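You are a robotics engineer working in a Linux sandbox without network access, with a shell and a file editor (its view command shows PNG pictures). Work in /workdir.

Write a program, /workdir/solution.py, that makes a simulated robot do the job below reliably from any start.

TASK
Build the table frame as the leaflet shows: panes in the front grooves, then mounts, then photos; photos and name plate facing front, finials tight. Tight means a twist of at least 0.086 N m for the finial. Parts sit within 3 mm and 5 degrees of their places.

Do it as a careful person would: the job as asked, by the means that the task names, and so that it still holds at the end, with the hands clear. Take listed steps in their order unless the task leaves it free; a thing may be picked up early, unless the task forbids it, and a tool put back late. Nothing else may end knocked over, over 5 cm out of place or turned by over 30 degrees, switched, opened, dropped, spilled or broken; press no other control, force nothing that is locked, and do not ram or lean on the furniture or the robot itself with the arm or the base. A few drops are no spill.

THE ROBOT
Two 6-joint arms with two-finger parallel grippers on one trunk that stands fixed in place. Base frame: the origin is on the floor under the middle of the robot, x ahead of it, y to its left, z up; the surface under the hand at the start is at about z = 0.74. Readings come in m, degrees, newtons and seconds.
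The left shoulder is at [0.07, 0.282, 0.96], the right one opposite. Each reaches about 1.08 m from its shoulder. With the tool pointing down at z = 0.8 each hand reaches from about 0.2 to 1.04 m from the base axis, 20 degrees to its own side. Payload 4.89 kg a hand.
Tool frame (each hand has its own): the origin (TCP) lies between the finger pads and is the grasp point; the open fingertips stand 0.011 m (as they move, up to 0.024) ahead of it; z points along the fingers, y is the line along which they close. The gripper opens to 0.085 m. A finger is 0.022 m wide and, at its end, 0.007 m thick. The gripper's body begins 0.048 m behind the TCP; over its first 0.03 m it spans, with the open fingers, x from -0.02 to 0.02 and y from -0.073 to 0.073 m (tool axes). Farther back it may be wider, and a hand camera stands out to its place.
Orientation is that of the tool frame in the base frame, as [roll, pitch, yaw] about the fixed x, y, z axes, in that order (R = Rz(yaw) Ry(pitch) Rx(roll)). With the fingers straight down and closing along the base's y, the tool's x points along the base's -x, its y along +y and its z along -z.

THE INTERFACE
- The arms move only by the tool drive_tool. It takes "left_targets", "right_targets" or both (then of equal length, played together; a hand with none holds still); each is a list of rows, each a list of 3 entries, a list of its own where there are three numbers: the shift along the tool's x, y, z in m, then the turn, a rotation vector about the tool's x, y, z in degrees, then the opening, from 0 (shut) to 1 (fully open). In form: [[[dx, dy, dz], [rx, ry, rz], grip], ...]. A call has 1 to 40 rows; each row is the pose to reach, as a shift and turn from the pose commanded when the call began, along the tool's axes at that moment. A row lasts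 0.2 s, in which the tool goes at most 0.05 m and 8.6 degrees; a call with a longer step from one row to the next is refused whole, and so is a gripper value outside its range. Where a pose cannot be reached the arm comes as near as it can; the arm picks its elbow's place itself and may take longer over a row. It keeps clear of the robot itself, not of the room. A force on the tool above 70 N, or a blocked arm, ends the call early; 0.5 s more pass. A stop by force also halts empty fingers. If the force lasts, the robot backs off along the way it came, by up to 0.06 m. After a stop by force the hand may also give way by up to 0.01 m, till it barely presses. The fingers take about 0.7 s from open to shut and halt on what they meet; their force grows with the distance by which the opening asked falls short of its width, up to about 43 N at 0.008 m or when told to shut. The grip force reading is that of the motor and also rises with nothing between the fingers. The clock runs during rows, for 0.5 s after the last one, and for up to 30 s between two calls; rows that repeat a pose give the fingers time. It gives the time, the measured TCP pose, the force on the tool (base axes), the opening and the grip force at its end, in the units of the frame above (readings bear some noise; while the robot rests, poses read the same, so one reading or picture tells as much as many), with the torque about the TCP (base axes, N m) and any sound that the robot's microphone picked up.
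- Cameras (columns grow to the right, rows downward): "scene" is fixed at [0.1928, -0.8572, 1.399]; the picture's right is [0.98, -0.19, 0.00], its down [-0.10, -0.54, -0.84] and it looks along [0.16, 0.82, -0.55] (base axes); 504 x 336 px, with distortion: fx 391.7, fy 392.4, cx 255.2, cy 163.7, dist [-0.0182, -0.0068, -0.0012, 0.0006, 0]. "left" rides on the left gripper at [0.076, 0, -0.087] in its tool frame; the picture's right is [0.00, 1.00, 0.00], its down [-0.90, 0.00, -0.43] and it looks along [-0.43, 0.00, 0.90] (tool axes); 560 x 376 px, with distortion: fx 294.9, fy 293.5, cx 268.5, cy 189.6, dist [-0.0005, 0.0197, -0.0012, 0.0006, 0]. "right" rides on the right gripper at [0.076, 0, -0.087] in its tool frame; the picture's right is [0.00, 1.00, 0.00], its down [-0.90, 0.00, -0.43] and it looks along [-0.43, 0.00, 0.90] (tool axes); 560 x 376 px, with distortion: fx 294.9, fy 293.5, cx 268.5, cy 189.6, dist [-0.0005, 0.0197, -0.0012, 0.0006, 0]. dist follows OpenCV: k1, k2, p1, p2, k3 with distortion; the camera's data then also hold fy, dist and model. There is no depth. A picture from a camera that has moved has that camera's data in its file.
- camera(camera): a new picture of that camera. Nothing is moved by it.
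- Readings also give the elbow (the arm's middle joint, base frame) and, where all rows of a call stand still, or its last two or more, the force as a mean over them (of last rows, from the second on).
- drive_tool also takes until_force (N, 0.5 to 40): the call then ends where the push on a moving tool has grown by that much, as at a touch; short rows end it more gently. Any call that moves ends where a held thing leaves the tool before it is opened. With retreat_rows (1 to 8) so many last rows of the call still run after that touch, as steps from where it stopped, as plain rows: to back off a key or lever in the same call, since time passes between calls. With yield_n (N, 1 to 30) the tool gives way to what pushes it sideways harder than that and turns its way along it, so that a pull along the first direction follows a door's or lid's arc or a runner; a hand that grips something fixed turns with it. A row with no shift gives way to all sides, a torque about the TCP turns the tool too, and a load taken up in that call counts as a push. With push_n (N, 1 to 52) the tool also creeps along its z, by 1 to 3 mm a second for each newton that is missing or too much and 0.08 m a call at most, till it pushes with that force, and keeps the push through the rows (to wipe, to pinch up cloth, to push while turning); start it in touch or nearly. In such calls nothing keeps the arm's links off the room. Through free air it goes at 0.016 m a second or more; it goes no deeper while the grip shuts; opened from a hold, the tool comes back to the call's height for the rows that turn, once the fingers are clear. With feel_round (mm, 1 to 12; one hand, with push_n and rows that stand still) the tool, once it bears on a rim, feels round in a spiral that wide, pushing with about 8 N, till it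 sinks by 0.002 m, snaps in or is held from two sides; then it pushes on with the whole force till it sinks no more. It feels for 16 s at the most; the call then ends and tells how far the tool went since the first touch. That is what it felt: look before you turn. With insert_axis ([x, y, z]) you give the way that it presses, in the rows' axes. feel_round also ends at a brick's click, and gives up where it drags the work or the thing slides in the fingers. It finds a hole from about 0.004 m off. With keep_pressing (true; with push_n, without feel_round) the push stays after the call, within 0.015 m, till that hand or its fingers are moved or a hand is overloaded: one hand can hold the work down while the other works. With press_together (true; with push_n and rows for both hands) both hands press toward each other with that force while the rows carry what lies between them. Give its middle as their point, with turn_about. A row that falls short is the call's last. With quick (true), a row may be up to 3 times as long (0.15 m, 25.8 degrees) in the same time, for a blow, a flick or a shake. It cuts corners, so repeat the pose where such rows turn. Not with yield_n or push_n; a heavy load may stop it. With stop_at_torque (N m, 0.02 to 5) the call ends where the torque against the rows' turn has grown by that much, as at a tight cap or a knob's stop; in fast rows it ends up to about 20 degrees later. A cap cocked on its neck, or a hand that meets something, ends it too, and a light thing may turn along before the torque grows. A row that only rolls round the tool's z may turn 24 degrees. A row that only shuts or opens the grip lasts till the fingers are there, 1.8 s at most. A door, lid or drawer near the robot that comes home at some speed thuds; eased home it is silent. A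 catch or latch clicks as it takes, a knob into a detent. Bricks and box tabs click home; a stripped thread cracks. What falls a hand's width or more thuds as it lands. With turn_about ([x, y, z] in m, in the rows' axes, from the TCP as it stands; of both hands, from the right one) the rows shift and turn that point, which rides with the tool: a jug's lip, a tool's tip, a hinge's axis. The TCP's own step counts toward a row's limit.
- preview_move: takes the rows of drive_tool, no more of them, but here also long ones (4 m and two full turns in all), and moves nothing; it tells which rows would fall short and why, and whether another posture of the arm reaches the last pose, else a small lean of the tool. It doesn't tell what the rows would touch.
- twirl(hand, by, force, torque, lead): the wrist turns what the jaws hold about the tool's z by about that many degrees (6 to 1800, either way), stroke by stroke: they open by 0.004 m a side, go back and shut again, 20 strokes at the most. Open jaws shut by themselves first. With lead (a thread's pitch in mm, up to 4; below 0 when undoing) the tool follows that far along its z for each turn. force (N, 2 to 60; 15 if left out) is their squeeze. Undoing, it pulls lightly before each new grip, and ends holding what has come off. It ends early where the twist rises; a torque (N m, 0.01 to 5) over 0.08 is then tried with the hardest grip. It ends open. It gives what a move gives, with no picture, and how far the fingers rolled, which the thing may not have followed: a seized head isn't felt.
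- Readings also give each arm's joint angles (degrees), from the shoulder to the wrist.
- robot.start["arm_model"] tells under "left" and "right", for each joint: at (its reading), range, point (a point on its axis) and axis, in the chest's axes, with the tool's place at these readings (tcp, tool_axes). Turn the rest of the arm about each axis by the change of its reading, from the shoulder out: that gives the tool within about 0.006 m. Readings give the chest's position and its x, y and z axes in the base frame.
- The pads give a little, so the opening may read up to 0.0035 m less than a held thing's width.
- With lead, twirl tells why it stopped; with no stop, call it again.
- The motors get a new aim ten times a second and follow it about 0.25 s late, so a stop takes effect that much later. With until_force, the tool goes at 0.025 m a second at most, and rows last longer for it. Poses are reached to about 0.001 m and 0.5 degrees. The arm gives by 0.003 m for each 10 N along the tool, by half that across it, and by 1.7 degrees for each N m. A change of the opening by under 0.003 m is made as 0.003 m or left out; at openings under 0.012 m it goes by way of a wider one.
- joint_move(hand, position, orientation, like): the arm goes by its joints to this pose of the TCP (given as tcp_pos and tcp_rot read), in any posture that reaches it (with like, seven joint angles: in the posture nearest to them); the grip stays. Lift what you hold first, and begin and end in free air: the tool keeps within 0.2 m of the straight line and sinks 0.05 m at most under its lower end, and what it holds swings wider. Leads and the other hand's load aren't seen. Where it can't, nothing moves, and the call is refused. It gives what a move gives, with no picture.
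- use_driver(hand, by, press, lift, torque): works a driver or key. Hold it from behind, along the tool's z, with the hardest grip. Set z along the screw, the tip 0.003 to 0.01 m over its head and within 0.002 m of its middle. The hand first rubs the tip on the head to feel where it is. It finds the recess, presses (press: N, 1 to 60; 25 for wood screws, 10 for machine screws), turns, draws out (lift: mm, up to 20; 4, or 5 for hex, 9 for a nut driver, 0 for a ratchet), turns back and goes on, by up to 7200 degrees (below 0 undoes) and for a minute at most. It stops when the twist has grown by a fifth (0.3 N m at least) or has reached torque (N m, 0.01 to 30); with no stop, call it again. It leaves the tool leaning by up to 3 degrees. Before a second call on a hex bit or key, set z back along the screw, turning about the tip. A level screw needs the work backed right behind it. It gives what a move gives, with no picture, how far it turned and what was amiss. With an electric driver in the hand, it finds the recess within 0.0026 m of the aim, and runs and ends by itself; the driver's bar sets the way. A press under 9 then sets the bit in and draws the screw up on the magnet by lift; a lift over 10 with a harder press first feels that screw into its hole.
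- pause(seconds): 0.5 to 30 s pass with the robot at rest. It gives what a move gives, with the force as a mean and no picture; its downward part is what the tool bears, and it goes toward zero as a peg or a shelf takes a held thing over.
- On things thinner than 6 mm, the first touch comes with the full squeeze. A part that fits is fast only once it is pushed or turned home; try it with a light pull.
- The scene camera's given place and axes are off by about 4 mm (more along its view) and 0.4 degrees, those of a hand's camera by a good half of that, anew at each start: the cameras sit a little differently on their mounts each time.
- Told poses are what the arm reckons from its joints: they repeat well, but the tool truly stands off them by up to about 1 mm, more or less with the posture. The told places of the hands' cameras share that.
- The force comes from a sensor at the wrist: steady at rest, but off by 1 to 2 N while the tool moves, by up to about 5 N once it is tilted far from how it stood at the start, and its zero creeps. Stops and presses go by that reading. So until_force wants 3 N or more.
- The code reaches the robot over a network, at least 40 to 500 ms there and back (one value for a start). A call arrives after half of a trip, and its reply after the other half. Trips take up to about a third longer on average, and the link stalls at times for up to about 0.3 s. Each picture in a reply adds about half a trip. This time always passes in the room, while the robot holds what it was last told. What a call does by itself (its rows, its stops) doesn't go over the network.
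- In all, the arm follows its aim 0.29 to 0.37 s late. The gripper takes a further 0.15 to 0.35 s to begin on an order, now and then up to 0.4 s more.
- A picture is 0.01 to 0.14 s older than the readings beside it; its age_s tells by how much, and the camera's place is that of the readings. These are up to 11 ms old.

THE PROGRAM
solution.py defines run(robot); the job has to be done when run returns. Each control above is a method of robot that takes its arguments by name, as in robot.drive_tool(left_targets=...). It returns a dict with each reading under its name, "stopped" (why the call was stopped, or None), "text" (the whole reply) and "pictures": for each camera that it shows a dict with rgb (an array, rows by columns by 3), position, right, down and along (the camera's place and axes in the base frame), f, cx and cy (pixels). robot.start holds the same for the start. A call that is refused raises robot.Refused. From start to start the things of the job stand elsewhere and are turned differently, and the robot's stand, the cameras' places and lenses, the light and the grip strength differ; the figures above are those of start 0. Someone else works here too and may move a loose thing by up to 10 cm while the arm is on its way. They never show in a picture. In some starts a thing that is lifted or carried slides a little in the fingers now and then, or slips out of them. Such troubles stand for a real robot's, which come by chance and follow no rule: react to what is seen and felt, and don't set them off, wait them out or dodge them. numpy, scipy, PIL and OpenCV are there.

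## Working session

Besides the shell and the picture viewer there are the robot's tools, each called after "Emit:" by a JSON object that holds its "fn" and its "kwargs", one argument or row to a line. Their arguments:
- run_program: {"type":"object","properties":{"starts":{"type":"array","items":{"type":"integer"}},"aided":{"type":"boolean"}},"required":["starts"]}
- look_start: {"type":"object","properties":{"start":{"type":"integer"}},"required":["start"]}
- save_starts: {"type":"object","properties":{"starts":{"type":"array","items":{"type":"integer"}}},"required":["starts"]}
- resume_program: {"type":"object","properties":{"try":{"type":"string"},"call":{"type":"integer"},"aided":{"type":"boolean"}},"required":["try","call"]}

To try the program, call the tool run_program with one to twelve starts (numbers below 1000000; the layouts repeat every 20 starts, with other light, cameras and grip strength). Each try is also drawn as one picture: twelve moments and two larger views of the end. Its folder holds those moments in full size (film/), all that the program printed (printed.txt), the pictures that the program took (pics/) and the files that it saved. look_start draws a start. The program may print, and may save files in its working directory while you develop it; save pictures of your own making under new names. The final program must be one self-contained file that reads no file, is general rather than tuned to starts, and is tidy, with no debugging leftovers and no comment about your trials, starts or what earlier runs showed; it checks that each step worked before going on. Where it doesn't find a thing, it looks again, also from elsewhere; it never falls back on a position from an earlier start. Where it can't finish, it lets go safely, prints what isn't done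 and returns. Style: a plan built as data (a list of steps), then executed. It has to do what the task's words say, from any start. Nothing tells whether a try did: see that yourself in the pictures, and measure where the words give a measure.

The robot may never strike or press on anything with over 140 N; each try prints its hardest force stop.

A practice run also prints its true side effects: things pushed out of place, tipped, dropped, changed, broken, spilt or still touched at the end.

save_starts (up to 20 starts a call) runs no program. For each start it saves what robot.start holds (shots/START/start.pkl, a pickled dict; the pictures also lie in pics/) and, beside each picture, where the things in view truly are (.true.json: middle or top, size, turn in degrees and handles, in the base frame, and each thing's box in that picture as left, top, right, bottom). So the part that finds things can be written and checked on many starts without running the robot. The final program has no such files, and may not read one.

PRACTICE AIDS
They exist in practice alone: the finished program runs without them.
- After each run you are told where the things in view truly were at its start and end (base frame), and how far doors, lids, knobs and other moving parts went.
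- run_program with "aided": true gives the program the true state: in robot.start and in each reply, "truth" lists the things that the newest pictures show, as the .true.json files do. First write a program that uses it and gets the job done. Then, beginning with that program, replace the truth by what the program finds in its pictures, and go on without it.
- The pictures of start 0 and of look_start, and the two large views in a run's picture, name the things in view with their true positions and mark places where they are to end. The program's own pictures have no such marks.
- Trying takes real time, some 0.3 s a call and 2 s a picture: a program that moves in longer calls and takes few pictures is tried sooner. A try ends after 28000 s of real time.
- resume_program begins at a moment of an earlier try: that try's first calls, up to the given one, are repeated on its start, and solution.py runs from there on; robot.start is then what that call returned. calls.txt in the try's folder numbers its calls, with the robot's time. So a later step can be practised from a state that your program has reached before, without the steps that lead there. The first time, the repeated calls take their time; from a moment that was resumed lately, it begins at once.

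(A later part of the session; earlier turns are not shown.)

```bash
cd /workdir && cat src/b_kit.py src/c_arm.py
```

```text
# ---------------------------------------------------------------- the kit (mm; x to the back, y to the left)

BASE_HEIGHT = 30
POST_PITCH, POST_DEPTH, POST_HEIGHT, TENON, STUD = 101.2, 22.4, 128, 20, 18
GROOVE_PITCH = 6.6
SHEET_WIDTH, SHEET_HEIGHT = 88.9, 127
RAIL_WIDTH, RAIL_LENGTH, RAIL_HEIGHT = 26, 336, 12
SLOT_X, PLATE_WIDTH, PLATE_HEIGHT = -28, 70, 30
FINIAL_WIDTH, FINIAL_WAIST, FINIAL_HEIGHT = 21, 15.7, 26
POST_Y = [POST_PITCH * (1.5 - i) for i in range(4)]


def base_shape():
    """Origin in the middle of the top face."""
    shape = Shape().rectangle(0, 0, 0, 40, 180, 5).block((-40, -180, -BASE_HEIGHT), (40, 180, 0))
    for y in POST_Y:
        shape.rectangle(0, y, 0, 6.55, 6.55, 1.7)
    return shape.rectangle(SLOT_X, 0, 0, 1.65, 35.6, 4)


def post_shape(double):
    """Origin at the shoulder above the tenon. An end post has its grooves toward -y."""
    half = POST_DEPTH / 2
    walls = [-half] + [GROOVE_PITCH * i + side for i in (-1, 0, 1) for side in (-2, 2)] + [half]
    comb = [(-half, -10)]
    for a, b in zip(walls[1:-1:2], walls[2::2]):
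        comb += [(a, -10), (a, -5), (b, -5), (b, -10)]
    comb.append((half, -10))
    back = [(-x, -y) for x, y in comb] if double else [(half, 10), (-half, 10)]
    shape = Shape().prism(comb + back, 0, POST_HEIGHT, 1.6, 6.5)
    for a, b in zip(walls[::2], walls[1::2]):
        shape.block((a, -10, 0), (b, 10, POST_HEIGHT))
    shape.block((-half, -5, 0), (half, 5 if double else 10, POST_HEIGHT))
    shape.solid_box(6, 6, -TENON, 0, 2)
    return shape.block((-3, -3, POST_HEIGHT), (3, 3, POST_HEIGHT + STUD))


def photo_shape():
    return Shape().solid_box(1.45, SHEET_WIDTH / 2, 0, SHEET_HEIGHT, 2.5)


def pane_shape():
    return Shape().box(1.4, SHEET_WIDTH / 2, 0, SHEET_HEIGHT, 2.5)


def mount_shape(border=14):
    half, top = SHEET_WIDTH / 2, SHEET_HEIGHT
    shape = Shape().box(1.4, half, 0, top, 2.5)
    for x in (-1.4, 1.4):
        shape.loop([(x, border - half, border), (x, half - border, border),
                    (x, half - border, top - border), (x, border - half, top - border)], 4)
    for side in (-1, 1):
        shape.block((-1.4, side * half, 0), (1.4, side * (half - border), top))
    return shape.block((-1.4, -half, 0), (1.4, half, border)).block((-1.4, -half, top - border), (1.4, half, top))


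def rail_shape():
    shape = Shape().solid_box(RAIL_WIDTH / 2, RAIL_LENGTH / 2, 0, RAIL_HEIGHT, 4)
    for y in POST_Y:
        shape.circle((0, y, RAIL_HEIGHT), 3.8, 20)
    return shape


def plate_shape():
    return Shape().solid_box(1, PLATE_WIDTH / 2, 0, PLATE_HEIGHT, 1.5)


def finial_shape():
    """Origin in the middle of the waist, where it is widest."""
    profile = [(0, 7.6), (8, 7.6), (12, 10.5), (19.4, 10.5), (24, 6.5), (FINIAL_HEIGHT, 0)]
    return TurnedShape([(z - FINIAL_WAIST, radius) for z, radius in profile])


SHAPES = {"end post": post_shape(False), "double post": post_shape(True), "hill photo": photo_shape(),
          "boat photo": photo_shape(), "sunset photo": photo_shape(), "mount": mount_shape(), "pane": pane_shape(),
          "rail": rail_shape(), "name plate": plate_shape(), "finial": finial_shape()}


class Part(Body):
    def __init__(self, kind, pose):
        super().__init__(kind, SHAPES[kind], pose)


def outline_shape(half_x, half_y, low, high):
    """The few edges by which an upright thing is first looked for."""
    shape = Shape().rectangle(0, 0, high, half_x, half_y, half_y / 4)
    for x, y in itertools.product((-half_x, half_x), (-half_y, half_y)):
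        shape.line((x, y, low), (x, y, high), (high - low) / 5)
    return shape


# ---------------------------------------------------------------- the gripper (mm, tool axes)

FULL_OPENING = 85
CAMERA = Pose(mm(75.6, 0, -86.55), turn(EY, -25.5) @ turn(EZ, 90))


def fingertip(opening):
    """How far the fingertips stand ahead of the TCP: they swing forward as they shut."""
    return np.sqrt(57 ** 2 - (opening / 2 - 3.5) ** 2) - 31.5 - 1.4 * (1 - opening / FULL_OPENING) + 0.9


def gripper_shape(opening):
    tip, half = fingertip(opening), opening / 2
    shape = Shape().block((-38, -43, -300), (38, 43, -62)).block((60, -22, -125), (95, 22, -98))
    for side in (-1, 1):
        shape.block((-12, side * (half - 0.3), tip + 1), (12, side * (half + 15), tip - 40))
        shape.block((-20, side * half, tip - 36), (20, side * (half + 35), -90))
        shape.block((-12, side * half, tip - 45), (12, side * 75, -90))
    return shape


def open_pads_shape():
    """The edges of the open fingers that their own camera sees."""
    shape = Shape()
    for side in (-1, 1):
        for x, y in ((11.2, 43.96), (11.2, 49.03), (-10.85, 42.6)):
            shape.line((x, side * y, -24), (x, side * y, 6), 2)
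        shape.line((-7, side * 42.6, 10.9), (7, side * 42.6, 10.9), 2)
        shape.line((11.2, side * 45, -26.7), (11.2, side * 48.6, -26.7), 1)
    return shape


# ---------------------------------------------------------------- the arms

class Trouble(Exception):
    """A step did not work out."""


def pointing(yaw=0.0, lean=0.0):
    """Fingers down, the camera looking along yaw; lean tips the fingers forward, away from the camera."""
    return turn(EZ, yaw) @ np.diag([-1.0, 1.0, -1.0]) @ turn(EY, -lean)


def heading(R):
    """The yaw of an orientation made by pointing()."""
    return np.arctan2(-R[0, 1], R[1, 1]) / DEG


def wrap(degrees):
    return (degrees + 180) % 360 - 180


class Arm:
    def __init__(self, cell, name):
        self.cell, self.name = cell, name
        self.side = 1 if name == "left" else -1
        self.mount = Body("mount", None, Pose())
        self.aim = self.tool
        self.opening = FULL_OPENING

    def reading(self, key):
        return np.array(self.cell.readings[f"{self.name}_{key}"], float)

    @property
    def other(self):
        return self.cell.arms[-self.side]

    @property
    def tool(self):
        angles = self.reading("tcp_rot")
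        return Pose(self.reading("tcp_pos"), Rotation.from_euler("xyz", angles, degrees=True).as_matrix())

    @property
    def width(self):
        return float(self.reading("gripper_width")) / MM

    @property
    def force(self):
        return self.reading("ft_force")

    @property
    def gripper(self):
        return Body("gripper", gripper_shape(self.width), self.tool)

    def call(self, control, **arguments):
        reply = getattr(self.cell.robot, control)(**arguments)
        self.cell.readings = reply
        return reply

    def drive(self, poses, **options):
        """Run through these poses, one a row. Returns why it stopped early, or None."""
        for first in range(0, len(poses), 40):
            batch = poses[first:first + 40]
            steps = [self.aim.step_to(pose) for pose in batch]
            rows = [[s[:3].tolist(), (s[3:] / DEG).tolist(), self.opening / FULL_OPENING] for s in steps]
            stopped = self.call("drive_tool", **{f"{self.name}_targets": rows}, **options)["stopped"]
            if stopped:
                self.aim = self.tool
                return stopped
            self.aim = batch[-1]
        return None

    def move(self, *targets, step=40, rest=1, **options):
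        """Straight lines through the targets, at most step millimetres a row."""
        poses, last = [], self.aim
        for target in targets:
            change = last.step_to(target)
            rows = int(max(np.linalg.norm(change[:3]) / (step * MM), np.linalg.norm(change[3:]) / (8 * DEG))) + 1
            poses += [last.nudged(change * (i + 1) / rows) for i in range(rows)]
            last = target
        return self.drive(poses + [last] * rest, **options)

    def shift(self, x=0.0, y=0.0, z=0.0, **options):
        return self.move(self.aim.shifted(mm(x, y, z)), **options)

    def grip(self, opening):
        self.opening = opening
        return self.drive([self.aim] * 2)

    def azimuth(self, place):
        """The yaw at which the last joint is in the middle of its range, with the hand at this place."""
        x, y = place[0] - 0.06, place[1] - 0.42 * self.side
        return (np.arctan2(y, x) + self.side * np.arcsin(min(0.13 / np.hypot(x, y), 1))) / DEG

    def go(self, target, height=None):
        """Move in free air: up to the height, across without winding the wrist past its stop, and down."""
        start = self.aim = self.tool
        top = max(start.p[2], target.p[2], height or 0)
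        raised = [Pose([*pose.p[:2], top], pose.R) for pose in (start, target)]
        yaws = [self.azimuth(p.p) + wrap(heading(p.R) - self.azimuth(p.p)) for p in (start, target)]
        ways = [raised[0]] if top - start.p[2] > 2 * MM else []
        if abs(yaws[1] - yaws[0]) > 120:
            self.move(*ways, Pose((raised[0].p + raised[1].p) / 2, pointing(np.mean(yaws))), rest=0)
            ways = []
        stopped = self.move(*ways, *([raised[1]] if top - target.p[2] > 2 * MM else []), target)
        error = self.tool.step_to(target)
        if stopped or np.linalg.norm(error[:3]) > 5 * MM or np.linalg.norm(error[3:]) > 2 * DEG:
            raise Trouble(f"the {self.name} arm did not get where it was sent ({stopped or 'it fell short'})")

    def look(self):
        data = self.cell.robot.camera(camera=self.name)["pictures"][self.name]
        picture = Picture(data, self.mount, [self.gripper, self.other.gripper])
        picture.told.p = self.tool.p + picture.told.R @ CAMERA.R.T @ CAMERA.p
        return picture

    def look_from(self, eye, yaw, lean, height=None):
        R = pointing(yaw, lean)
        self.go(Pose(eye - R @ CAMERA.p, R), height)
        return self.look()
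```

```bash
cd /workdir && cat src/d_find.py src/e_cell.py
```

```text
# ---------------------------------------------------------------- finding things

def level_grid(x_range, y_range, z, spacing):
    xs, ys = (np.arange(low, high, spacing * MM) for low, high in (x_range, y_range))
    return np.stack(np.broadcast_arrays(xs[:, None], ys[None, :], z), axis=-1)


def tint(colours, first, second):
    """By what share of the brightness one colour channel (0 red, 1 green, 2 blue) exceeds another."""
    return (colours[..., first] - colours[..., second]) / (colours.sum(axis=-1) + 10)


def find_board(pictures, width, length, z, others=()):
    """The pose at which a dark red board of this size (mm), with its top near z, stands out best."""
    spacing, rim = 2, 12
    points = level_grid((0.1, 0.9), (-0.6, 0.6), z, spacing)
    total, views = np.zeros(points.shape[:2], np.float32), np.zeros(points.shape[:2], np.float32)
    for picture in pictures:
        seen = picture.sees(points.reshape(-1, 3), others).reshape(views.shape)
        total += seen * np.clip(tint(picture.colours(points), 0, 1), 0, 0.1)
        views += seen
    red = np.where(views > 0, total / np.maximum(views, 1), 0.05).astype(np.float32)
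    reach = round((length / 2 + 2 * rim) / spacing)
    offsets = np.stack(np.mgrid[-reach:reach + 1, -reach:reach + 1], axis=-1) * spacing
    best = (-1, None)
    for yaw in np.arange(-45, 45.1, 1.5):
        beyond = (np.abs(offsets @ turn(EZ, yaw)[:2, :2]) - (width / 2, length / 2)).max(axis=-1)
        inside, ring = beyond < 0, (beyond > 0) & (beyond < rim)
        score = cv2.filter2D(red, -1, (inside / inside.sum() - ring / ring.sum()).astype(np.float32))
        if score.max() > best[0]:
            best = score.max(), Pose(points[np.unravel_index(score.argmax(), score.shape)], turn(EZ, yaw))
    return best[1] if best[0] > 0.03 else None


def calibrate(bodies, pictures):
    """Fit the camera mounts to the open fingers in the pictures and to the bodies, seen from several sides."""
    free = {body: spread([3, 3, 3 if body.name == "base" else 0.7], [0.001, 0.001, 1]) for body in bodies}
    for picture in pictures:
        picture.slack.pose = Pose()
        free.update({picture.mount: spread(3, 0.4), picture.slack: spread(0.4, 0.04)})
    views, fingers = [], []
    for i, picture in enumerate({picture.mount: picture for picture in pictures}.values()):
        aside = Pose((0, 10 * i, 10))
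        view, pads = copy.copy(picture), Body("pads", open_pads_shape(), aside)
        view.told, view.screens, view.slack = aside @ CAMERA, [], Body("slack", None, Pose())
        search(pads, [view], grid(x=(6, 0.5), y=(6, 0.5), z=(7, 1)))
        view.mount.pose = view.mount.pose.shifted(CAMERA.R.T @ (aside.p - pads.pose.p))
        pads.pose, free[pads] = aside, spread(0.15, [0.001, 0.001, 0.3])
        views.append(view)
        fingers.append(pads)
    search(bodies[0], pictures, grid(x=(6, 1.5), y=(6, 1.5), z=(9, 3), yaw=(1, 0.5)), blur=1.5)
    reaches = (3.5, 2.5, 1.8, 1.2, 0.9, 0.8) if len(bodies) == 1 else (1.2, 0.9, 0.8)
    return fit(pictures + views, bodies + fingers, free, reaches=reaches)[bodies[0]]


def scan(shape, pictures, spots, R, blur=1.6):
    """For each of the spots, how clearly the shape's edges show if it stands there."""
    total, views = np.zeros(spots.shape[:-1]), np.zeros(spots.shape[:-1])
    points, tangents = shape.points @ R.T, shape.tangents @ R.T
    for picture in pictures:
        middle = spots + points.mean(axis=0)
        seen = picture.sees(middle.reshape(-1, 3)).reshape(views.shape)
        if not seen.any():
            continue
        world = spots[seen][:, None] + points
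        pixels = picture.project(world)
        normals = unit(picture.project(world + MM * tangents) - pixels)[..., ::-1] * (1, -1)
        total[seen] += picture.edge_strength(pixels, normals, blur).sum(axis=1)
        views[seen] += picture.inside(pixels, 1).sum(axis=1)
    return total / (views + len(points) / 2)


def peaks(score, spots, apart, least):
    """The spots of the local maxima above least, best first; apart is their least distance in cells."""
    found = (score == ndimage.maximum_filter(score, 2 * np.array(apart) + 1)) & (score > least)
    return spots[found][np.argsort(-score[found])]


def refine(body, pictures, others=(), reach=4, yaw=6):
    """Settle an upright thing on its edges nearby. Returns the share of them that was found."""
    search(body, pictures, grid(x=(reach, 1), y=(reach, 1), yaw=(yaw, 1.5)), others, blur=1.3)
    search(body, pictures, grid(x=(2, 0.4), y=(1.5, 0.75), yaw=(2.4, 0.6)), others, blur=0.8)
    return fit(pictures, [body], {body: spread([2, 2, 0.2], [0.01, 0.01, 2])}, others, reaches=(1.2, 0.9, 0.8))[body]


def colour_at(pictures, body, points):
    """The median colour of these points of a body (mm, its own axes) over all views of them."""
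    world = body.pose(np.array(points, float) * MM)
    seen = np.vstack([picture.colours(world)[picture.sees(world, [body])] for picture in pictures])
    return np.median(seen, axis=0) if len(seen) else np.ones(3)


def is_brass(colours):
    return (tint(colours, 1, 2) > 0.17) & (tint(colours, 0, 1) < 0.17)


def sheet_kind(pictures, sheet):
    """Which sheet this is, by its top edge and by what its front shows; a mount shows nothing of its own."""
    across = (-30, -24, -18, -12, 12, 18, 24, 30)
    edge, sky, ground = (colour_at(pictures, sheet, [(x, y, z) for y in across for z in heights])
                         for x, heights in ((0, [SHEET_HEIGHT]), (-1.5, [118, 122]), (-1.5, [25, 40, 55])))
    tests = {"boat photo": tint(sky, 2, 0) > 0.15,
             "sunset photo": tint(sky, 0, 1) > 0.17,
             "pane": tint(edge, 1, 0) > 0.04,
             "hill photo": min(tint(ground, 1, 0), tint(ground, 1, 2)) > 0.075}
    return next((kind for kind, passed in tests.items() if passed), "mount")


def find_sheets(pictures, spots, R):
    found = []
    score = scan(outline_shape(1.4, SHEET_WIDTH / 2, 25, SHEET_HEIGHT), pictures, spots, R)
    for spot in peaks(score, spots, (8, 20), 0.3)[:12]:
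        sheet = Body("sheet", photo_shape(), Pose(spot, R))
        refine(sheet, pictures)
        sheet = Part(sheet_kind(pictures, sheet), sheet.pose)
        found.append((refine(sheet, pictures, reach=2, yaw=0), sheet))
    return [(share, sheet) for share, sheet in found if share > (0.52 if sheet.name == "mount" else 0.4)]


def find_posts(pictures, spots, R):
    found = []
    score = scan(outline_shape(POST_DEPTH / 2, 10, 35, TENON + POST_HEIGHT), pictures, spots, R)
    for spot in peaks(score, spots, (8, 8), 0.3)[:6]:
        post = Body("post", post_shape(True), Pose(spot + mm(0, 0, TENON), R))
        refine(post, pictures)
        post.shape = Shape()
        if not is_brass(colour_at(pictures, post, [(0, 0, POST_HEIGHT + z) for z in (6, 10, 14)])):
            continue
        right, web, left = (colour_at(pictures, post, [(x * GROOVE_PITCH, y, POST_HEIGHT) for x in (-1, 1)]).sum()
                            for y in (-7.5, 0, 7.5))
        kind = "double post" if max(left, right) < 0.72 * web else "end post"
        facing = turn(EZ, 180 if kind == "end post" and left < right else 0)
        post = Part(kind, post.pose @ Pose(R=facing))
        found.append((refine(post, pictures), post))
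    return found


def find_plate(pictures, spots, R):
    found = []
    score = scan(outline_shape(1, PLATE_WIDTH / 2, 15, PLATE_HEIGHT), pictures, spots, R, blur=1.2)
    for spot in peaks(score, spots, (8, 14), 0.2)[:8]:
        plate = Part("name plate", Pose(spot, R))
        share = refine(plate, pictures)
        face = [(x, y, PLATE_HEIGHT - 4) for x in (-1, 1) for y in range(-30, 31, 6)]
        if share > 0.5 and tint(colour_at(pictures, plate, face), 1, 2) > 0.11:
            found.append((share, plate))
    return found


def settle_finial(pictures, spot):
    """A finial on the level of this spot: standing, or lying in whichever direction fits best."""
    poses = [Pose(spot + mm(0, 0, FINIAL_WAIST))]
    poses += [Pose(spot + mm(0, 0, FINIAL_WIDTH / 2), turn(EZ, yaw) @ turn(EY, 90)) for yaw in range(0, 360, 20)]
    tried = []
    for pose in poses:
        finial = Part("finial", pose)
        shifts = grid(x=(7, 1), y=(7, 1))
        shifts[:, :3] = shifts[:, :3] @ pose.R
        tried.append((search(finial, pictures, shifts), finial))
    settled = []
    for finial in [tried[0][1], max(tried[1:], key=lambda pair: pair[0])[1]]:
        lying = finial.pose.tilt > 45
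        freedom = spread([0.3, 2, 2], [10, 0.01, 0.01]) if lying else spread([2, 2, 0.3], 0.01)
        settled.append((fit(pictures, [finial], {finial: freedom}, reaches=(2, 1.5, 1.2, 0.9, 0.8))[finial], finial))
    return max(settled, key=lambda pair: pair[0])


def find_finials(pictures, spots, others=()):
    brass, views = np.zeros(spots.shape[:-1]), np.zeros(spots.shape[:-1])
    middles = spots + mm(0, 0, 13)
    for picture in pictures:
        seen = picture.sees(middles.reshape(-1, 3), others).reshape(views.shape)
        brass += seen * is_brass(picture.colours(middles))
        views += seen
    score = ndimage.gaussian_filter(brass / np.maximum(views, 1), 2)
    found = [settle_finial(pictures, spot) for spot in peaks(score, spots, (5, 5), 0.55)[:8]]
    return [(share, finial) for share, finial in found if share > 0.6]


# ---------------------------------------------------------------- the bench

LOOKOUTS = [(0.40, 0.08), (0.30, 0.25), (0.52, 0.25)]
BASE_VIEWS = [(-60, 30, 280, 0, -10), (0, 130, 280, -90, 0), (-160, 120, 280, -35, 15)]
SIDE_VIEWS = [(-230, 250, 320, 10, 5), (-230, 400, 320, -10, 5), (-100, 420, 320, -20, 0),
              (10, 350, 320, 0, -5), (-100, 250, 320, 20, 0)]


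class Cell:
    """The robot, the base of the frame, the parts that are still loose and those that are built in."""

    def __init__(self, robot):
        self.robot, self.readings = robot, robot.start
        self.arms = {1: Arm(self, "left"), -1: Arm(self, "right")}
        self.base = None
        self.loose, self.built = [], {}

    def at(self, x=0.0, y=0.0, z=0.0, yaw=0.0):
        """A pose given in millimetres and degrees from the middle of the base's top."""
        return self.base.pose @ Pose(mm(x, y, z), turn(EZ, yaw))

    def hand_at(self, x, y, z, yaw=0.0, lean=0.0):
        return self.at(x, y, z) @ Pose(R=pointing(yaw, lean))

    def offset(self, pose):
        """Where a pose is from the middle of the base's top, in millimetres."""
        return self.base.pose.inverse()(pose.p) / MM

    def arm_for(self, pose):
        return self.arms[1 if self.offset(pose)[1] > 0 else -1]

    def mat(self, x_range, y_range, spacing):
        """A grid of spots on the mat, in millimetres from the base."""
        return self.base.pose(level_grid(mm(*x_range), mm(*sorted(y_range)), -BASE_HEIGHT * MM, spacing))

    def view(self, arm, x, y, z, yaw, lean):
        """A picture from this place of the camera, given as for the left arm and mirrored for the right."""
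        hand = self.hand_at(x, y * arm.side, z, yaw * arm.side, lean)
        arm.go(hand.shifted(-hand.R @ CAMERA.p))
        return arm.look()

    def park(self, arm):
        arm.go(self.hand_at(-40, 400 * arm.side, 340))

    def find_base(self):
        for arm in self.arms.values():
            arm.go(Pose((0.42, 0.38 * arm.side, 1.12), pointing()))
        for (x, y), arm in itertools.product(LOOKOUTS, self.arms.values()):
            home, R = arm.aim, pointing(0, -20)
            arm.go(Pose((x, y * arm.side, 1.24) - R @ CAMERA.p, R))
            pose = find_board([arm.look()], 80, 360, 0.78)
            arm.go(home)
            if pose:
                self.base = Body("base", base_shape(), pose)
                return
        raise Trouble("the base of the frame is nowhere to be seen")

    def side_parts(self, side, pictures):
        spots = self.mat((-200, 150), (170 * side, 470 * side), 2.5)
        return find_posts(pictures, spots, self.base.pose.R) + find_sheets(pictures, spots, self.base.pose.R)

    def survey(self):
        """Find the base, fit the cameras to it, and find the parts that stand on either side of it."""
        self.find_base()
        sides, pictures = {}, []
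        for side, arm in self.arms.items():
            self.park(arm.other)
            pictures += [self.view(arm, *view) for view in BASE_VIEWS]
            sides[side] = [self.view(arm, *view) for view in SIDE_VIEWS]
            pictures += sides[side]
        if calibrate([self.base], pictures) < 0.6:
            raise Trouble("what looked like the base does not have its shape")
        self.loose = [part for side in sides for _, part in self.side_parts(side, sides[side])]
        calibrate([self.base] + self.loose, pictures)
```

```bash
cd /workdir && cat src/f_build.py dev/mk.sh dev/rec.py dev/e4.py dev/e5.py dev/replay.py dev/view.py
```

```text
# ---------------------------------------------------------------- handling parts

CLEAR = POST_HEIGHT + STUD + 18


def take(cell, arm, part, grasp, opening):
    """Look at the part once more from above, grip it and return its pose in the hand."""
    arm.opening = FULL_OPENING
    hover = part.pose @ grasp
    arm.go(hover.shifted(mm(0, 0, 70)), cell.at(z=CLEAR + 90).p[2])
    share = refine(part, [arm.look()])
    print("  take", part.name, round(share, 2), cell.offset(part.pose), round(part.pose.yaw, 2))
    target = part.pose @ grasp
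    arm.opening = opening
    arm.move(target.shifted(mm(0, 0, 45)))
    if arm.move(target, step=10, until_force=8):
        raise Trouble("the fingers met something on the way down")
    arm.grip(0)
    held = arm.tool.inverse() @ part.pose
    print("  held", arm.width, pp(grasp @ held))
    return held.shifted(-EY * held.p[1])


def watch(cell, arm, part, held, y):
    """Measure with both cameras where the held part is from the frame; returns its pose in the hand."""
    pictures = [arm.look(), cell.view(arm.other, -170, y * arm.other.side + 150, 278, -40, 30)]
    known = [cell.base, *cell.built.values()]
    slacks = {picture.slack: spread(0.7, 0.08) for picture in pictures}
    part.pose = arm.tool @ held
    fit(pictures, known, slacks, [part], reaches=(2, 1.2, 0.9))
    search(part, pictures, grid(x=(1.5, 0.5), y=(6, 1), z=(6, 1), roll=(4, 0.5)), known)
    shares = fit(pictures, [part, *known], {part: spread([0.7, 1, 1], [1, 0.3, 0.3]), **slacks}, reaches=(1.2, 0.9, 0.8))
    print("  watch", round(shares[part], 2), st((arm.tool @ held).step_to(part.pose)), [pp(p.slack.pose) for p in pictures])
    return arm.tool.inverse() @ part.pose


def ease(arm, goal, heights):
    """Come down over the goal in small steps, making up for what the arm falls short by."""
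    extra = np.zeros(6)
    for height in heights:
        wanted = goal.shifted(mm(0, 0, height))
        arm.move(wanted.nudged(extra), step=5)
        error = arm.tool.step_to(wanted)
        print("   ease", st(error))
        extra += 0.8 * error
#!/bin/bash
cd /workdir; cat src/[a-y]_*.py dev/rec.py > solution.py
if [ -n "$2" ]; then python3 - "$2" "$3" >> solution.py <<'P'
import sys,pickle,glob
S=pickle.load(open(glob.glob('/workdir/runs/%s*'%sys.argv[1])[0]+'/states.pkl','rb'))
t,n,d=[s for s in S if str(s[0])==sys.argv[2]][0]
print('STATE=',repr(d)); print('TAG=',repr(t)); print('resume at call',n,file=sys.stderr)
P
else echo "STATE=None" >> solution.py; fi
cat dev/$1.py >> solution.py


import pickle as _pk, time as _tm, base64 as _b64
class Rec:
    def __init__(s, r):
        global REC
        REC=s; s.r=r; s.start=r.start; s.Refused=r.Refused; s.log=[('start',{},s.strip(r.start))]; s.t0=_tm.time(); s.n=0; s.fits=[]; s.states=[]
    def strip(s,o):
        o=dict(o); o['pictures']={c:{k:v for k,v in p.items() if k!='rgb'} for c,p in o.get('pictures',{}).items()}; return o
    def __getattr__(s,name):
        f=getattr(s.r,name)
        def g(**kw):
            o=f(**kw); s.n+=1
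            s.log.append((name,kw,s.strip(o)))
            if name not in('camera','preview_move') and (VERBOSE or o.get('stopped')):
                h=kw.get('hand') or ('left' if 'left_targets' in kw else 'right')
                extra=[l for l in o['text'].split('\n') if not l.startswith(('left','right','chest','clock','truth','done'))]
                print('     #%d %s %s t=%.0f'%(s.n,name[:5],h[0],o['clock']),np.round(np.array(o[h+'_tcp_pos'])*1000,1),o[h+'_tcp_rot'],'F',o[h+'_ft_force'],'T',o[h+'_ft_torque'],'w',o[h+'_gripper_width'],o[h+'_grip_force'],' | '.join(extra)[:400])
            return o
        return g
    def save(s): _pk.dump(s.log,open('log.pkl','wb')); _pk.dump(s.fits,open('fits.pkl','wb')); _pk.dump(s.states,open('states.pkl','wb'))
VERBOSE=False
np.set_printoptions(precision=2, suppress=True, linewidth=200)
def st(s): return np.concatenate([s[:3]*1000,s[3:]/DEG])
def pp(P): return np.concatenate([P.p*1000,rotvec(P.R)/DEG])
_look=Arm.look
def _look2(self):
    p=_look(self); p.call=REC.n; return p
Arm.look=_look2
_fit=fit
def fit(pictures,bodies,free,*a,**k):
    r=_fit(pictures,bodies,free,*a,**k)
    REC.fits.append((REC.n,[(p.call,p.pose.p,p.pose.R) for p in pictures if p.told.p[2]<5],[(b.name,b.pose.p,b.pose.R,r[b]) for b in bodies if b.name!='pads']))
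    return r
def _P(P): return (P.p.tolist(),P.R.tolist())
def snapshot(cell,tag):
    REC.states.append((tag,REC.n,dict(base=_P(cell.base.pose),loose=[(b.name,_P(b.pose)) for b in cell.loose],built={tuple(k):(b.name,_P(b.pose)) for k,b in cell.built.items()},
        arms={s:(_P(a.mount.pose),_P(a.aim),a.opening) for s,a in cell.arms.items()})))
def restore(cell,d):
    cell.base=Body('base',base_shape(),Pose(*d['base'])); cell.loose=[Part(n,Pose(*p)) for n,p in d['loose']]; cell.built={k:Part(n,Pose(*p)) for k,(n,p) in d['built'].items()}
    for s,(m,aim,o) in d['arms'].items(): a=cell.arms[s]; a.mount.pose=Pose(*m); a.aim=Pose(*aim); a.opening=o
def run(robot):
    global VERBOSE
    r=Rec(robot); cell=Cell(r)
    try:
        cell.survey(); snapshot(cell,'survey')
        print([(b.name,np.round(cell.offset(b.pose)).tolist()) for b in cell.loose], r.n, cell.readings['clock'])
        for kind,i,yaw in(('double post',2,0),('end post',3,180),('double post',1,0),('end post',0,0)):
            seat=cell.at(0,POST_Y[i],0,yaw)
            part=min((p for p in cell.loose if p.name==kind),key=lambda p:np.linalg.norm(p.pose.p-seat.p))
            arm=cell.arm_for(part.pose); cell.park(arm.other)
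            grasp=Pose(mm(0,0,POST_HEIGHT-8),pointing(-90*arm.side-yaw))
            held=take(cell,arm,part,grasp,38); cell.loose.remove(part)
            arm.shift(z=40,step=10)
            arm.go(seat.shifted(mm(0,0,TENON+8))@held.inverse(),cell.at(z=CLEAR+TENON+POST_HEIGHT).p[2])
            held=watch(cell,arm,part,held,POST_Y[i])
            ease(arm,seat.shifted(mm(0,0,TENON))@held.inverse(),(5,3,1.5))
            watch(cell,arm,part,held,POST_Y[i])
            VERBOSE=i in(2,)
            for k in range(11):
                if arm.shift(z=-2,step=1,until_force=25): break
            print('  end',st(seat.step_to(arm.tool@held)),arm.force)
            if i==2:
                arm.shift(z=4,step=1,until_force=6); arm.shift(z=-4,step=1,until_force=25)
            arm.grip(38); VERBOSE=False; arm.shift(z=60); arm.grip(85)
            part.pose=seat; ps=[arm.look(),arm.other.look()]; known=[cell.base,*cell.built.values()]
            print('  placed',fit(ps,[part,*known],{part:spread([1,1,1],[.5,.5,2]),**{p.slack:spread(.7,.08) for p in ps}})[part],st(seat.step_to(part.pose)),r.n,cell.readings['clock'])
            cell.built[(kind,i)]=part
        snapshot(cell,'posts')
    finally: r.save()
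def corner_errors(pose,goal,half):
    pts=mm([0,half,0],[0,-half,0]); return (goal.inverse()(pose(pts))-pts)/MM
def steady(arm,held,goal,half,height):
    extra=np.zeros(3)
    for k in range(6):
        want=goal.shifted(mm(0,0,height))
        t=(want@held.inverse()).shifted(extra)
        arm.drive([t.shifted(mm(0,0,3))]*2+[t]*2)
        e=corner_errors(arm.tool@held,want,half); print('   steady',e.ravel())
        if np.abs(e[:,0]).max()<0.3 and abs(e[0,1])<0.5: return
        extra-=0.7*goal.R@e.mean(axis=0)*MM
def refit(cell,ps):
    B=list(cell.built.values())
    sh=fit(ps,[cell.base,*B],{**{b:spread([.5,.5,.1],[.1,.1,1]) for b in B if 'post' in b.name},**{p.slack:spread(.7,.08) for p in ps}})
    print('refit',[(round(sh[b],2),cell.offset(b.pose),round(b.pose.yaw,1)) for b in B])
def run(robot):
    global VERBOSE
    r=Rec(robot); cell=Cell(r); restore(cell,STATE)
    try:
        for (k,i),b in cell.built.items(): b.pose=cell.at(0,POST_Y[i],0,180*(i==3))
        posts={i:b for (k,i),b in cell.built.items()}
        L,R=cell.arms[1],cell.arms[-1]
        L.shift(z=70); cell.park(R)
        ps=[cell.view(L,-60,100,300,0,0),cell.view(L,-60,-60,300,0,0),cell.view(L,0,180,300,-90,0)]; refit(cell,ps)
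        for kind,bay,g,depth in(('hill photo',0,1,14),('boat photo',1,1,14),('sunset photo',2,1,14),('mount',0,0,11),('mount',1,0,11),('mount',2,0,11),('pane',0,-1,11),('pane',1,-1,11),('pane',2,-1,11)):
            a,b=(cell.offset(posts[i].pose) for i in(bay,bay+1)); m=(a+b)/2
            seat=cell.at(m[0]+g*GROOVE_PITCH,m[1],0,-np.arctan2(a[0]-b[0],a[1]-b[1])/DEG)
            part=min((p for p in cell.loose if p.name==kind),key=lambda p:np.linalg.norm(p.pose.p-seat.p))
            arm=cell.arm_for(part.pose); cell.park(arm.other)
            grasp=Pose(mm(0,0,SHEET_HEIGHT+fingertip(3)-depth),pointing(-90*arm.side))
            held=take(cell,arm,part,grasp,20); cell.loose.remove(part)
            arm.shift(z=30,step=10)
            entry=seat.shifted(mm(0,0,POST_HEIGHT))
            arm.go(entry.shifted(mm(0,0,6))@held.inverse(),cell.at(z=CLEAR+SHEET_HEIGHT+14).p[2])
            for attempt in range(5):
                held=watch(cell,arm,part,held,m[1])
                steady(arm,held,entry,44,1.5)
                stop=arm.shift(z=-6,step=1,until_force=4)
                print('  probe',stop,corner_errors(arm.tool@held,entry,44).ravel(),arm.force,arm.reading('ft_torque'))
                if not stop: break
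                arm.shift(z=6)
            else: return
            VERBOSE=bay==0
            low=0 if g==1 else depth+1
            arm.move(seat.shifted(mm(0,0,low+4))@held.inverse(),step=10,until_force=6)
            if g==1 or bay==0: arm.shift(z=-8,step=1,until_force=5)
            else: arm.shift(z=-4,step=1,until_force=5)
            print('  end',st(seat.step_to(arm.tool@held)),arm.force)
            arm.grip(14); VERBOSE=False; arm.shift(z=60); arm.grip(85)
            part.pose=seat; ps=[arm.look(),arm.other.look()]; known=[cell.base,*cell.built.values()]
            print('  placed',fit(ps,[part,*known],{part:spread([.5,1,2],[.5,.3,.5]),**{p.slack:spread(.7,.08) for p in ps}})[part],st(seat.step_to(part.pose)),r.n,cell.readings['clock'])
            cell.built[(kind,bay)]=part
        snapshot(cell,'sheets')
    finally: r.save()
import sys; sys.path.insert(0,'/workdir/dev')
import pickle,glob,os,time,json
for _f in sorted(glob.glob('/workdir/src/[a-y]_*.py')):
    exec(compile(open(_f).read(),_f,'exec'))
np.set_printoptions(precision=2, suppress=True, linewidth=170)
def st(s): return np.concatenate([s[:3]*1000,s[3:]/DEG])
def pp(P): return np.concatenate([P.p*1000,rotvec(P.R)/DEG])
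class _C: pass
def loadlog(folder):
    """returns log, list of pictures (with .arm, .call, .tool, .truth), cell"""
    folder=glob.glob('/workdir/runs/%s'%folder)[0]
    log=pickle.load(open(folder+'/log.pkl','rb'))
    files=[f for f in sorted(glob.glob(folder+'/pics/*.png'),key=lambda f:int(os.path.basename(f).split('_')[0])) if not os.path.basename(f).startswith('000')]
    files=files[len(files)-sum(l[0]=='camera' for l in log):]
    cell=_C(); cell.readings=log[0][2]; cell.robot=_C(); cell.arms={1:Arm(cell,'left'),-1:Arm(cell,'right')}
    pics=[]; k=0
    for i,(name,kw,o) in enumerate(log):
        if name=='camera':
            h=kw['camera']; f=files[k]; k+=1; assert h in f,(h,f)
            if h=='scene': continue
            data=dict(o['pictures'][h]); data['rgb']=cv2.imread(f)[:,:,::-1]
            cell.robot.camera=lambda camera: {**cell.readings,'pictures':{h:data}}
            arm=cell.arms[1 if h=='left' else -1]
            p=arm.look(); p.arm=arm; p.call=i; p.tool=arm.tool; p.other_tool=arm.other.tool; p.truth=o.get('truth'); p.file=f; pics.append(p)
        elif 'left_tcp_pos' in o: cell.readings=o
    return log,pics,cell
def draw(p,bodies,z=2,others=(),crop=None):
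    im=cv2.resize(p.rgb[:,:,::-1].astype(np.uint8),None,fx=z,fy=z,interpolation=cv2.INTER_CUBIC)
    for b in bodies:
        pts,n=p.edge_samples(b,[*bodies,*others])
        if not len(pts): continue
        uv=p.project(b.pose(pts)); off,s_=p.nearest_edges(uv,n,0.8)
        for (u,v),o,s in zip((uv+.5)*z-.5,off,s_):
            cv2.circle(im,(int(round(u*8)),int(round(v*8))),8,(0,255,0) if abs(o)<0.9 and s>0.5 else (0,0,255),-1,cv2.LINE_AA,3)
    if crop is not None: im=im[int(crop[1]*z):int(crop[3]*z),int(crop[0]*z):int(crop[2]*z)]
    return im
def around(p,point,bodies=(),r=40,z=5,others=()):
    u,v=np.rint(p.project(np.array(point))).astype(int); u=np.clip(u,r,p.size[0]-r); v=np.clip(v,r,p.size[1]-r)
    return draw(p,list(bodies),z,others,(u-r,v-r,u+r,v+r))
def sheet(ims,out='a',cols=2):
    ims=list(ims)
    while len(ims)%cols: ims.append(ims[0]*0)
    cv2.imwrite('/workdir/v/%s.png'%out,np.vstack([np.hstack(ims[i:i+cols]) for i in range(0,len(ims),cols)]))
def dimfit(make,d0,items,others=()):
    d0=np.array(d0,float); A=np.eye(len(d0))*0.01; b=np.zeros(len(d0)); s0=make(d0)
    Js=[(make(d0+1e-6*e).points-s0.points)/1e-6 for e in np.eye(len(d0))]
    for p,pose in items:
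        W=pose(s0.points); seen=p.sees(W,[Body('',s0,pose),*others])
        uv=p.project(W); al=p.project(pose(s0.points+MM*s0.tangents))-uv; seen&=np.linalg.norm(al,axis=1)>.15
        if not seen.any(): continue
        n=unit(al[seen])[:,::-1]*(1,-1); off,s=p.nearest_edges(uv[seen],n,1.5)
        J=np.array([((p.project(pose(s0.points+0.01*j))-uv)[seen]*n).sum(1)/0.01 for j in Js]).T
        w=s/(1+(off/0.8)**2)**2; A+=J.T@(J*w[:,None]); b+=J.T@(w*off)
    return d0+np.linalg.solve(A,b)
from replay import *
def show_fits(run,calls=None,out='a',z=1.5,cols=2,name=None,r=None):
    folder=glob.glob('/workdir/runs/%s'%run)[0]
    log,pics,cell=loadlog(run); byc={p.call:p for p in pics}; fits=pickle.load(open(folder+'/fits.pkl','rb'))
    last={}
    for n,ps,bs in fits: last[n]=(ps,bs)
    ims=[]
    for n in calls:
        ps,bs=last[n]; B=[Body(nm,SHAPES.get(nm) or base_shape(),Pose(p,R)) for nm,p,R,sh in bs]
        for c,p,R in ps:
            q=byc[c]; q.slack.pose=q.told.inverse()@Pose(p,R)
            ims.append(draw(q,B,z) if r is None else around(q,B[0].pose(mm(*name)),B,r,z))
    sheet(ims,out,cols)
    return last
```

```bash
cd /workdir && ls runs runs/007_start0 && cat runs/007_start0/printed.txt | cut -c1-260 && cat shots/0/pics/000_scene.true.json | head -c 3500
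```

```text
runs:
002_start0
003_start0
004_start0
005_start0
005_start11
005_start2
005_start4
006_start0
007_start0

runs/007_start0:
calls.txt
film
film.png
fits.pkl
log.pkl
pics
printed.txt
solution.py
states.pkl
refit [(np.float64(0.81), array([  0.26, -51.08,  -0.05]), np.float64(-0.0)), (np.float64(0.82), array([   0.33, -152.51,   -0.01]), np.float64(179.8)), (np.float64(0.75), array([-0.08, 50.44,  0.02]), np.float64(0.2)), (np.float64(0.72), array([ -0.08, 151.81
  take hill photo 0.92 [ -44.79 -368.03  -29.99] -0.07
  held 3.0 [-0.01  0.07 -0.15 -0.   -0.1   0.03]
  watch 0.83 [-0.03 -3.15  0.98  0.13  0.01  0.24] [array([-0.3 ,  0.24, -0.03,  0.03,  0.1 ,  0.03]), array([-0.05,  0.23, -0.93,  0.06,  0.05, -0.02])]
   steady [-1.47 -0.4   0.42 -1.12 -0.4   0.37]
   steady [-0.17  0.6  -0.78  0.18  0.6  -0.83]
   steady [ 0.27 -0.4   0.22  0.62 -0.4   0.17]
   steady [0.03 0.3  0.12 0.38 0.3  0.07]
   steady [ 0.17 -0.1   0.22  0.52 -0.1   0.17]
   steady [-0.97  0.1   0.02 -0.62  0.1  -0.03]
  probe None [-0.53  0.   -4.28 -0.18  0.   -4.33] [-0.5 -0.2 -0.5] [ 0.03 -0.08  0.01]
     #27 drive r t=385 [468.7  54.1 923.3] [179.9, -0.1, -90.1] F [-0.5, -0.5, -0.5] T [0.09, -0.07, 0.01] w 0.003 37.3 
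     #28 drive r t=387 [468.7  54.2 920.1] [179.9, -0.1, -90.1] F [-0.3, -0.7, 0.0] T [0.1, -0.04, 0.0] w 0.003 37.6 stopped in row 7 (right hand): the force on the tool changed by as much as was asked; the commanded pose now lies on the row's line, as far alo
  end [-0.06  0.2   1.    0.03  0.01  0.22] [-0.3 -0.7  0. ]
     #29 drive r t=389 [468.6  54.2 920.1] [-179.7, -0.2, -90.1] F [-0.4, -0.6, -0.3] T [0.09, -0.06, 0.0] w 0.0141 0.1 
  placed 0.8576065487331814 [ 0.42  0.03  0.2   0.07 -0.02  0.04] 33 392.9
  take boat photo 0.92 [  70.11 -360.89  -30.27] -0.27
  held 3.3 [ 2.25 -0.51 -0.03 -0.1  -0.2   0.13]
  watch 0.79 [ 0.13  3.13  1.35 -0.01 -0.06  0.27] [array([ 0.07, -0.08, -0.87, -0.06,  0.06, -0.02]), array([-0.1 ,  0.21, -0.71,  0.04,  0.09, -0.01])]
   steady [-0.6  -0.02 -0.11 -0.36 -0.02  0.06]
   steady [-0.6  -0.02 -0.21 -0.36 -0.02 -0.04]
   steady [-0.1  -0.02 -0.41  0.14 -0.02 -0.24]
  probe None [-0.1  -0.12 -5.01  0.14 -0.12 -4.84] [-0.3 -0.4 -0.4] [ 0.05 -0.04  0.01]
     #50 drive r t=436 [468.4 -54.3 919.5] [180.0, 0.1, -90.1] F [-0.2, -0.3, -0.3] T [0.11, -0.05, -0.01] w 0.003 37.9 stopped in row 8 (right hand): the force on the tool changed by as much as was asked; the commanded pose now lies on the row's line, as far 
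  end [-0.04 -0.68  0.88 -0.01 -0.26  0.16] [-0.2 -0.3 -0.3]
  placed 0.8552639407496299 [-0.43 -0.17  0.08  0.06 -0.01 -0.04] 55 441.6
  take sunset photo 0.83 [-159.44 -358.01  -30.16] 0.08
  held 3.0 [ 0.6  -0.58 -0.32 -0.2  -0.2   0.18]
  watch 0.82 [ 0.47 -0.06  0.54 -0.07  0.03 -0.02] [array([-0.01, -0.48, -0.13, -0.03,  0.08,  0.01]), array([ 0.18, -0.1 , -0.57,  0.  ,  0.  , -0.  ])]
   steady [-0.6   0.19 -1.02 -0.5   0.2  -0.6 ]
   steady [-0.4   0.39 -0.12 -0.3   0.4   0.3 ]
   steady [-0.3   0.29 -0.32 -0.2   0.3   0.1 ]
  probe None [-0.6   0.09 -4.32 -0.5   0.1  -3.9 ] [ 0.1 -0.2 -0.5] [ 0.03 -0.03  0.  ]
     #72 drive r t=485 [ 468.1 -152.1  920.2] [179.9, 0.1, -90.1] F [0.2, -0.1, -0.3] T [0.06, 0.01, -0.01] w 0.003 37.4 stopped in row 7 (right hand): the force on the tool changed by as much as was asked; the commanded pose now lies on the row's line, as far
  end [-0.35 -0.26  0.49 -0.17 -0.07  0.06] [ 0.2 -0.1 -0.3]
  placed 0.8834215860231228 [-0.04  0.1  -0.07  0.11 -0.16  0.21] 77 491.0
  take mount 0.93 [100.13 240.   -29.87] -0.16
  held 2.2 [ 0.11 -0.08 -0.24  0.1  -0.2   0.04]
Traceback (most recent call last):
  File "solution.py", line 959, in run
    arm.go(entry.shifted(mm(0,0,6))@held.inverse(),cell.at(z=CLEAR+SHEET_HEIGHT+14).p[2])
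    ~~~~~~^^^^^^^^^^^^^^^^^^^^^^^^^^^^^^^^^^^^^^^^^^^^^^^^^^^^^^^^^^^^^^^^^^^^^^^^^^^^^^^
  File "solution.py", line 569, in go
    raise Trouble(f"the {self.name} arm did not get where it was sent ({stopped or 'it fell short'})")
<run_path>.Trouble: the left arm did not get where it was sent (it fell short)
{"time_s": 0.0, "things": [{"name": "end post", "centre": [0.317, 0.2, 0.835], "size": [0.02, 0.023, 0.166], "yaw": -90.0, "tilt": 0, "foot_top_z": [0.752, 0.918], "box": [227, 105, 237, 150]}, {"name": "double grooved post", "centre": [0.417, 0.2, 0.835], "size": [0.02, 0.023, 0.166], "yaw": -90.0, "tilt": 0, "foot_top_z": [0.752, 0.918], "box": [260, 103, 269, 147]}, {"name": "double grooved post", "centre": [0.417, -0.3, 0.835], "size": [0.02, 0.023, 0.166], "yaw": -90.0, "tilt": 0, "foot_top_z": [0.752, 0.918], "box": [305, 207, 324, 265]}, {"name": "end post", "centre": [0.317, -0.3, 0.835], "size": [0.02, 0.023, 0.166], "yaw": -90.0, "tilt": 0, "foot_top_z": [0.752, 0.918], "box": [259, 214, 274, 272]}, {"name": "small pane", "centre": [0.302, 0.315, 0.815], "size": [0.089, 0.002, 0.127], "yaw": -90.0, "tilt": 0, "foot_top_z": [0.752, 0.879], "box": [220, 97, 226, 143]}, {"name": "small window mount", "centre": [0.562, 0.315, 0.815], "size": [0.089, 0.003, 0.127], "yaw": -90.0, "tilt": 0, "foot_top_z": [0.752, 0.879], "box": [294, 92, 304, 136]}, {"name": "hill photo", "centre": [0.417, -0.422, 0.815], "size": [0.089, 0.003, 0.127], "yaw": -90.0, "tilt": 0, "foot_top_z": [0.752, 0.879], "box": [323, 252, 348, 337]}, {"name": "small pane", "centre": [0.387, 0.315, 0.815], "size": [0.089, 0.002, 0.127], "yaw": -90.0, "tilt": 0, "foot_top_z": [0.752, 0.879], "box": [246, 95, 252, 141]}, {"name": "small window mount", "centre": [0.562, 0.195, 0.815], "size": [0.089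, 0.003, 0.127], "yaw": -90.0, "tilt": 0, "foot_top_z": [0.752, 0.879], "box": [304, 106, 316, 154]}, {"name": "boat photo", "centre": [0.532, -0.408, 0.815], "size": [0.089, 0.003, 0.127], "yaw": -90.0, "tilt": 0, "foot_top_z": [0.752, 0.879], "box": [374, 238, 408, 320]}, {"name": "small pane", "centre": [0.472, 0.315, 0.815], "size": [0.089, 0.002, 0.127], "yaw": -90.0, "tilt": 0, "foot_top_z": [0.752, 0.879], "box": [270, 93, 277, 138]}, {"name": "small window mount", "centre": [0.562, -0.29, 0.815], "size": [0.089, 0.003, 0.127], "yaw": -90.0, "tilt": 0, "foot_top_z": [0.752, 0.879], "box": [364, 198, 392, 259]}, {"name": "sunset photo", "centre": [0.302, -0.408, 0.815], "size": [0.089, 0.003, 0.127], "yaw": -90.0, "tilt": 0, "foot_top_z": [0.752, 0.879], "box": [265, 254, 278, 339]}, {"name": "top rail", "centre": [0.359, -0.05, 0.758], "size": [0.336, 0.026, 0.012], "yaw": -90.0, "tilt": 0, "foot_top_z": [0.752, 0.764], "box": [247, 163, 281, 245]}, {"name": "name plate", "centre": [0.299, -0.05, 0.767], "size": [0.07, 0.002, 0.03], "yaw": -90.0, "tilt": 0, "foot_top_z": [0.752, 0.782], "box": [237, 186, 242, 211]}, {"name": "finial", "centre": [0.299, 0.09, 0.765], "size": [0.021, 0.021, 0.026], "yaw": -90.0, "tilt": 0, "foot_top_z": [0.752, 0.778], "box": [229, 165, 236, 175]}]}
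```

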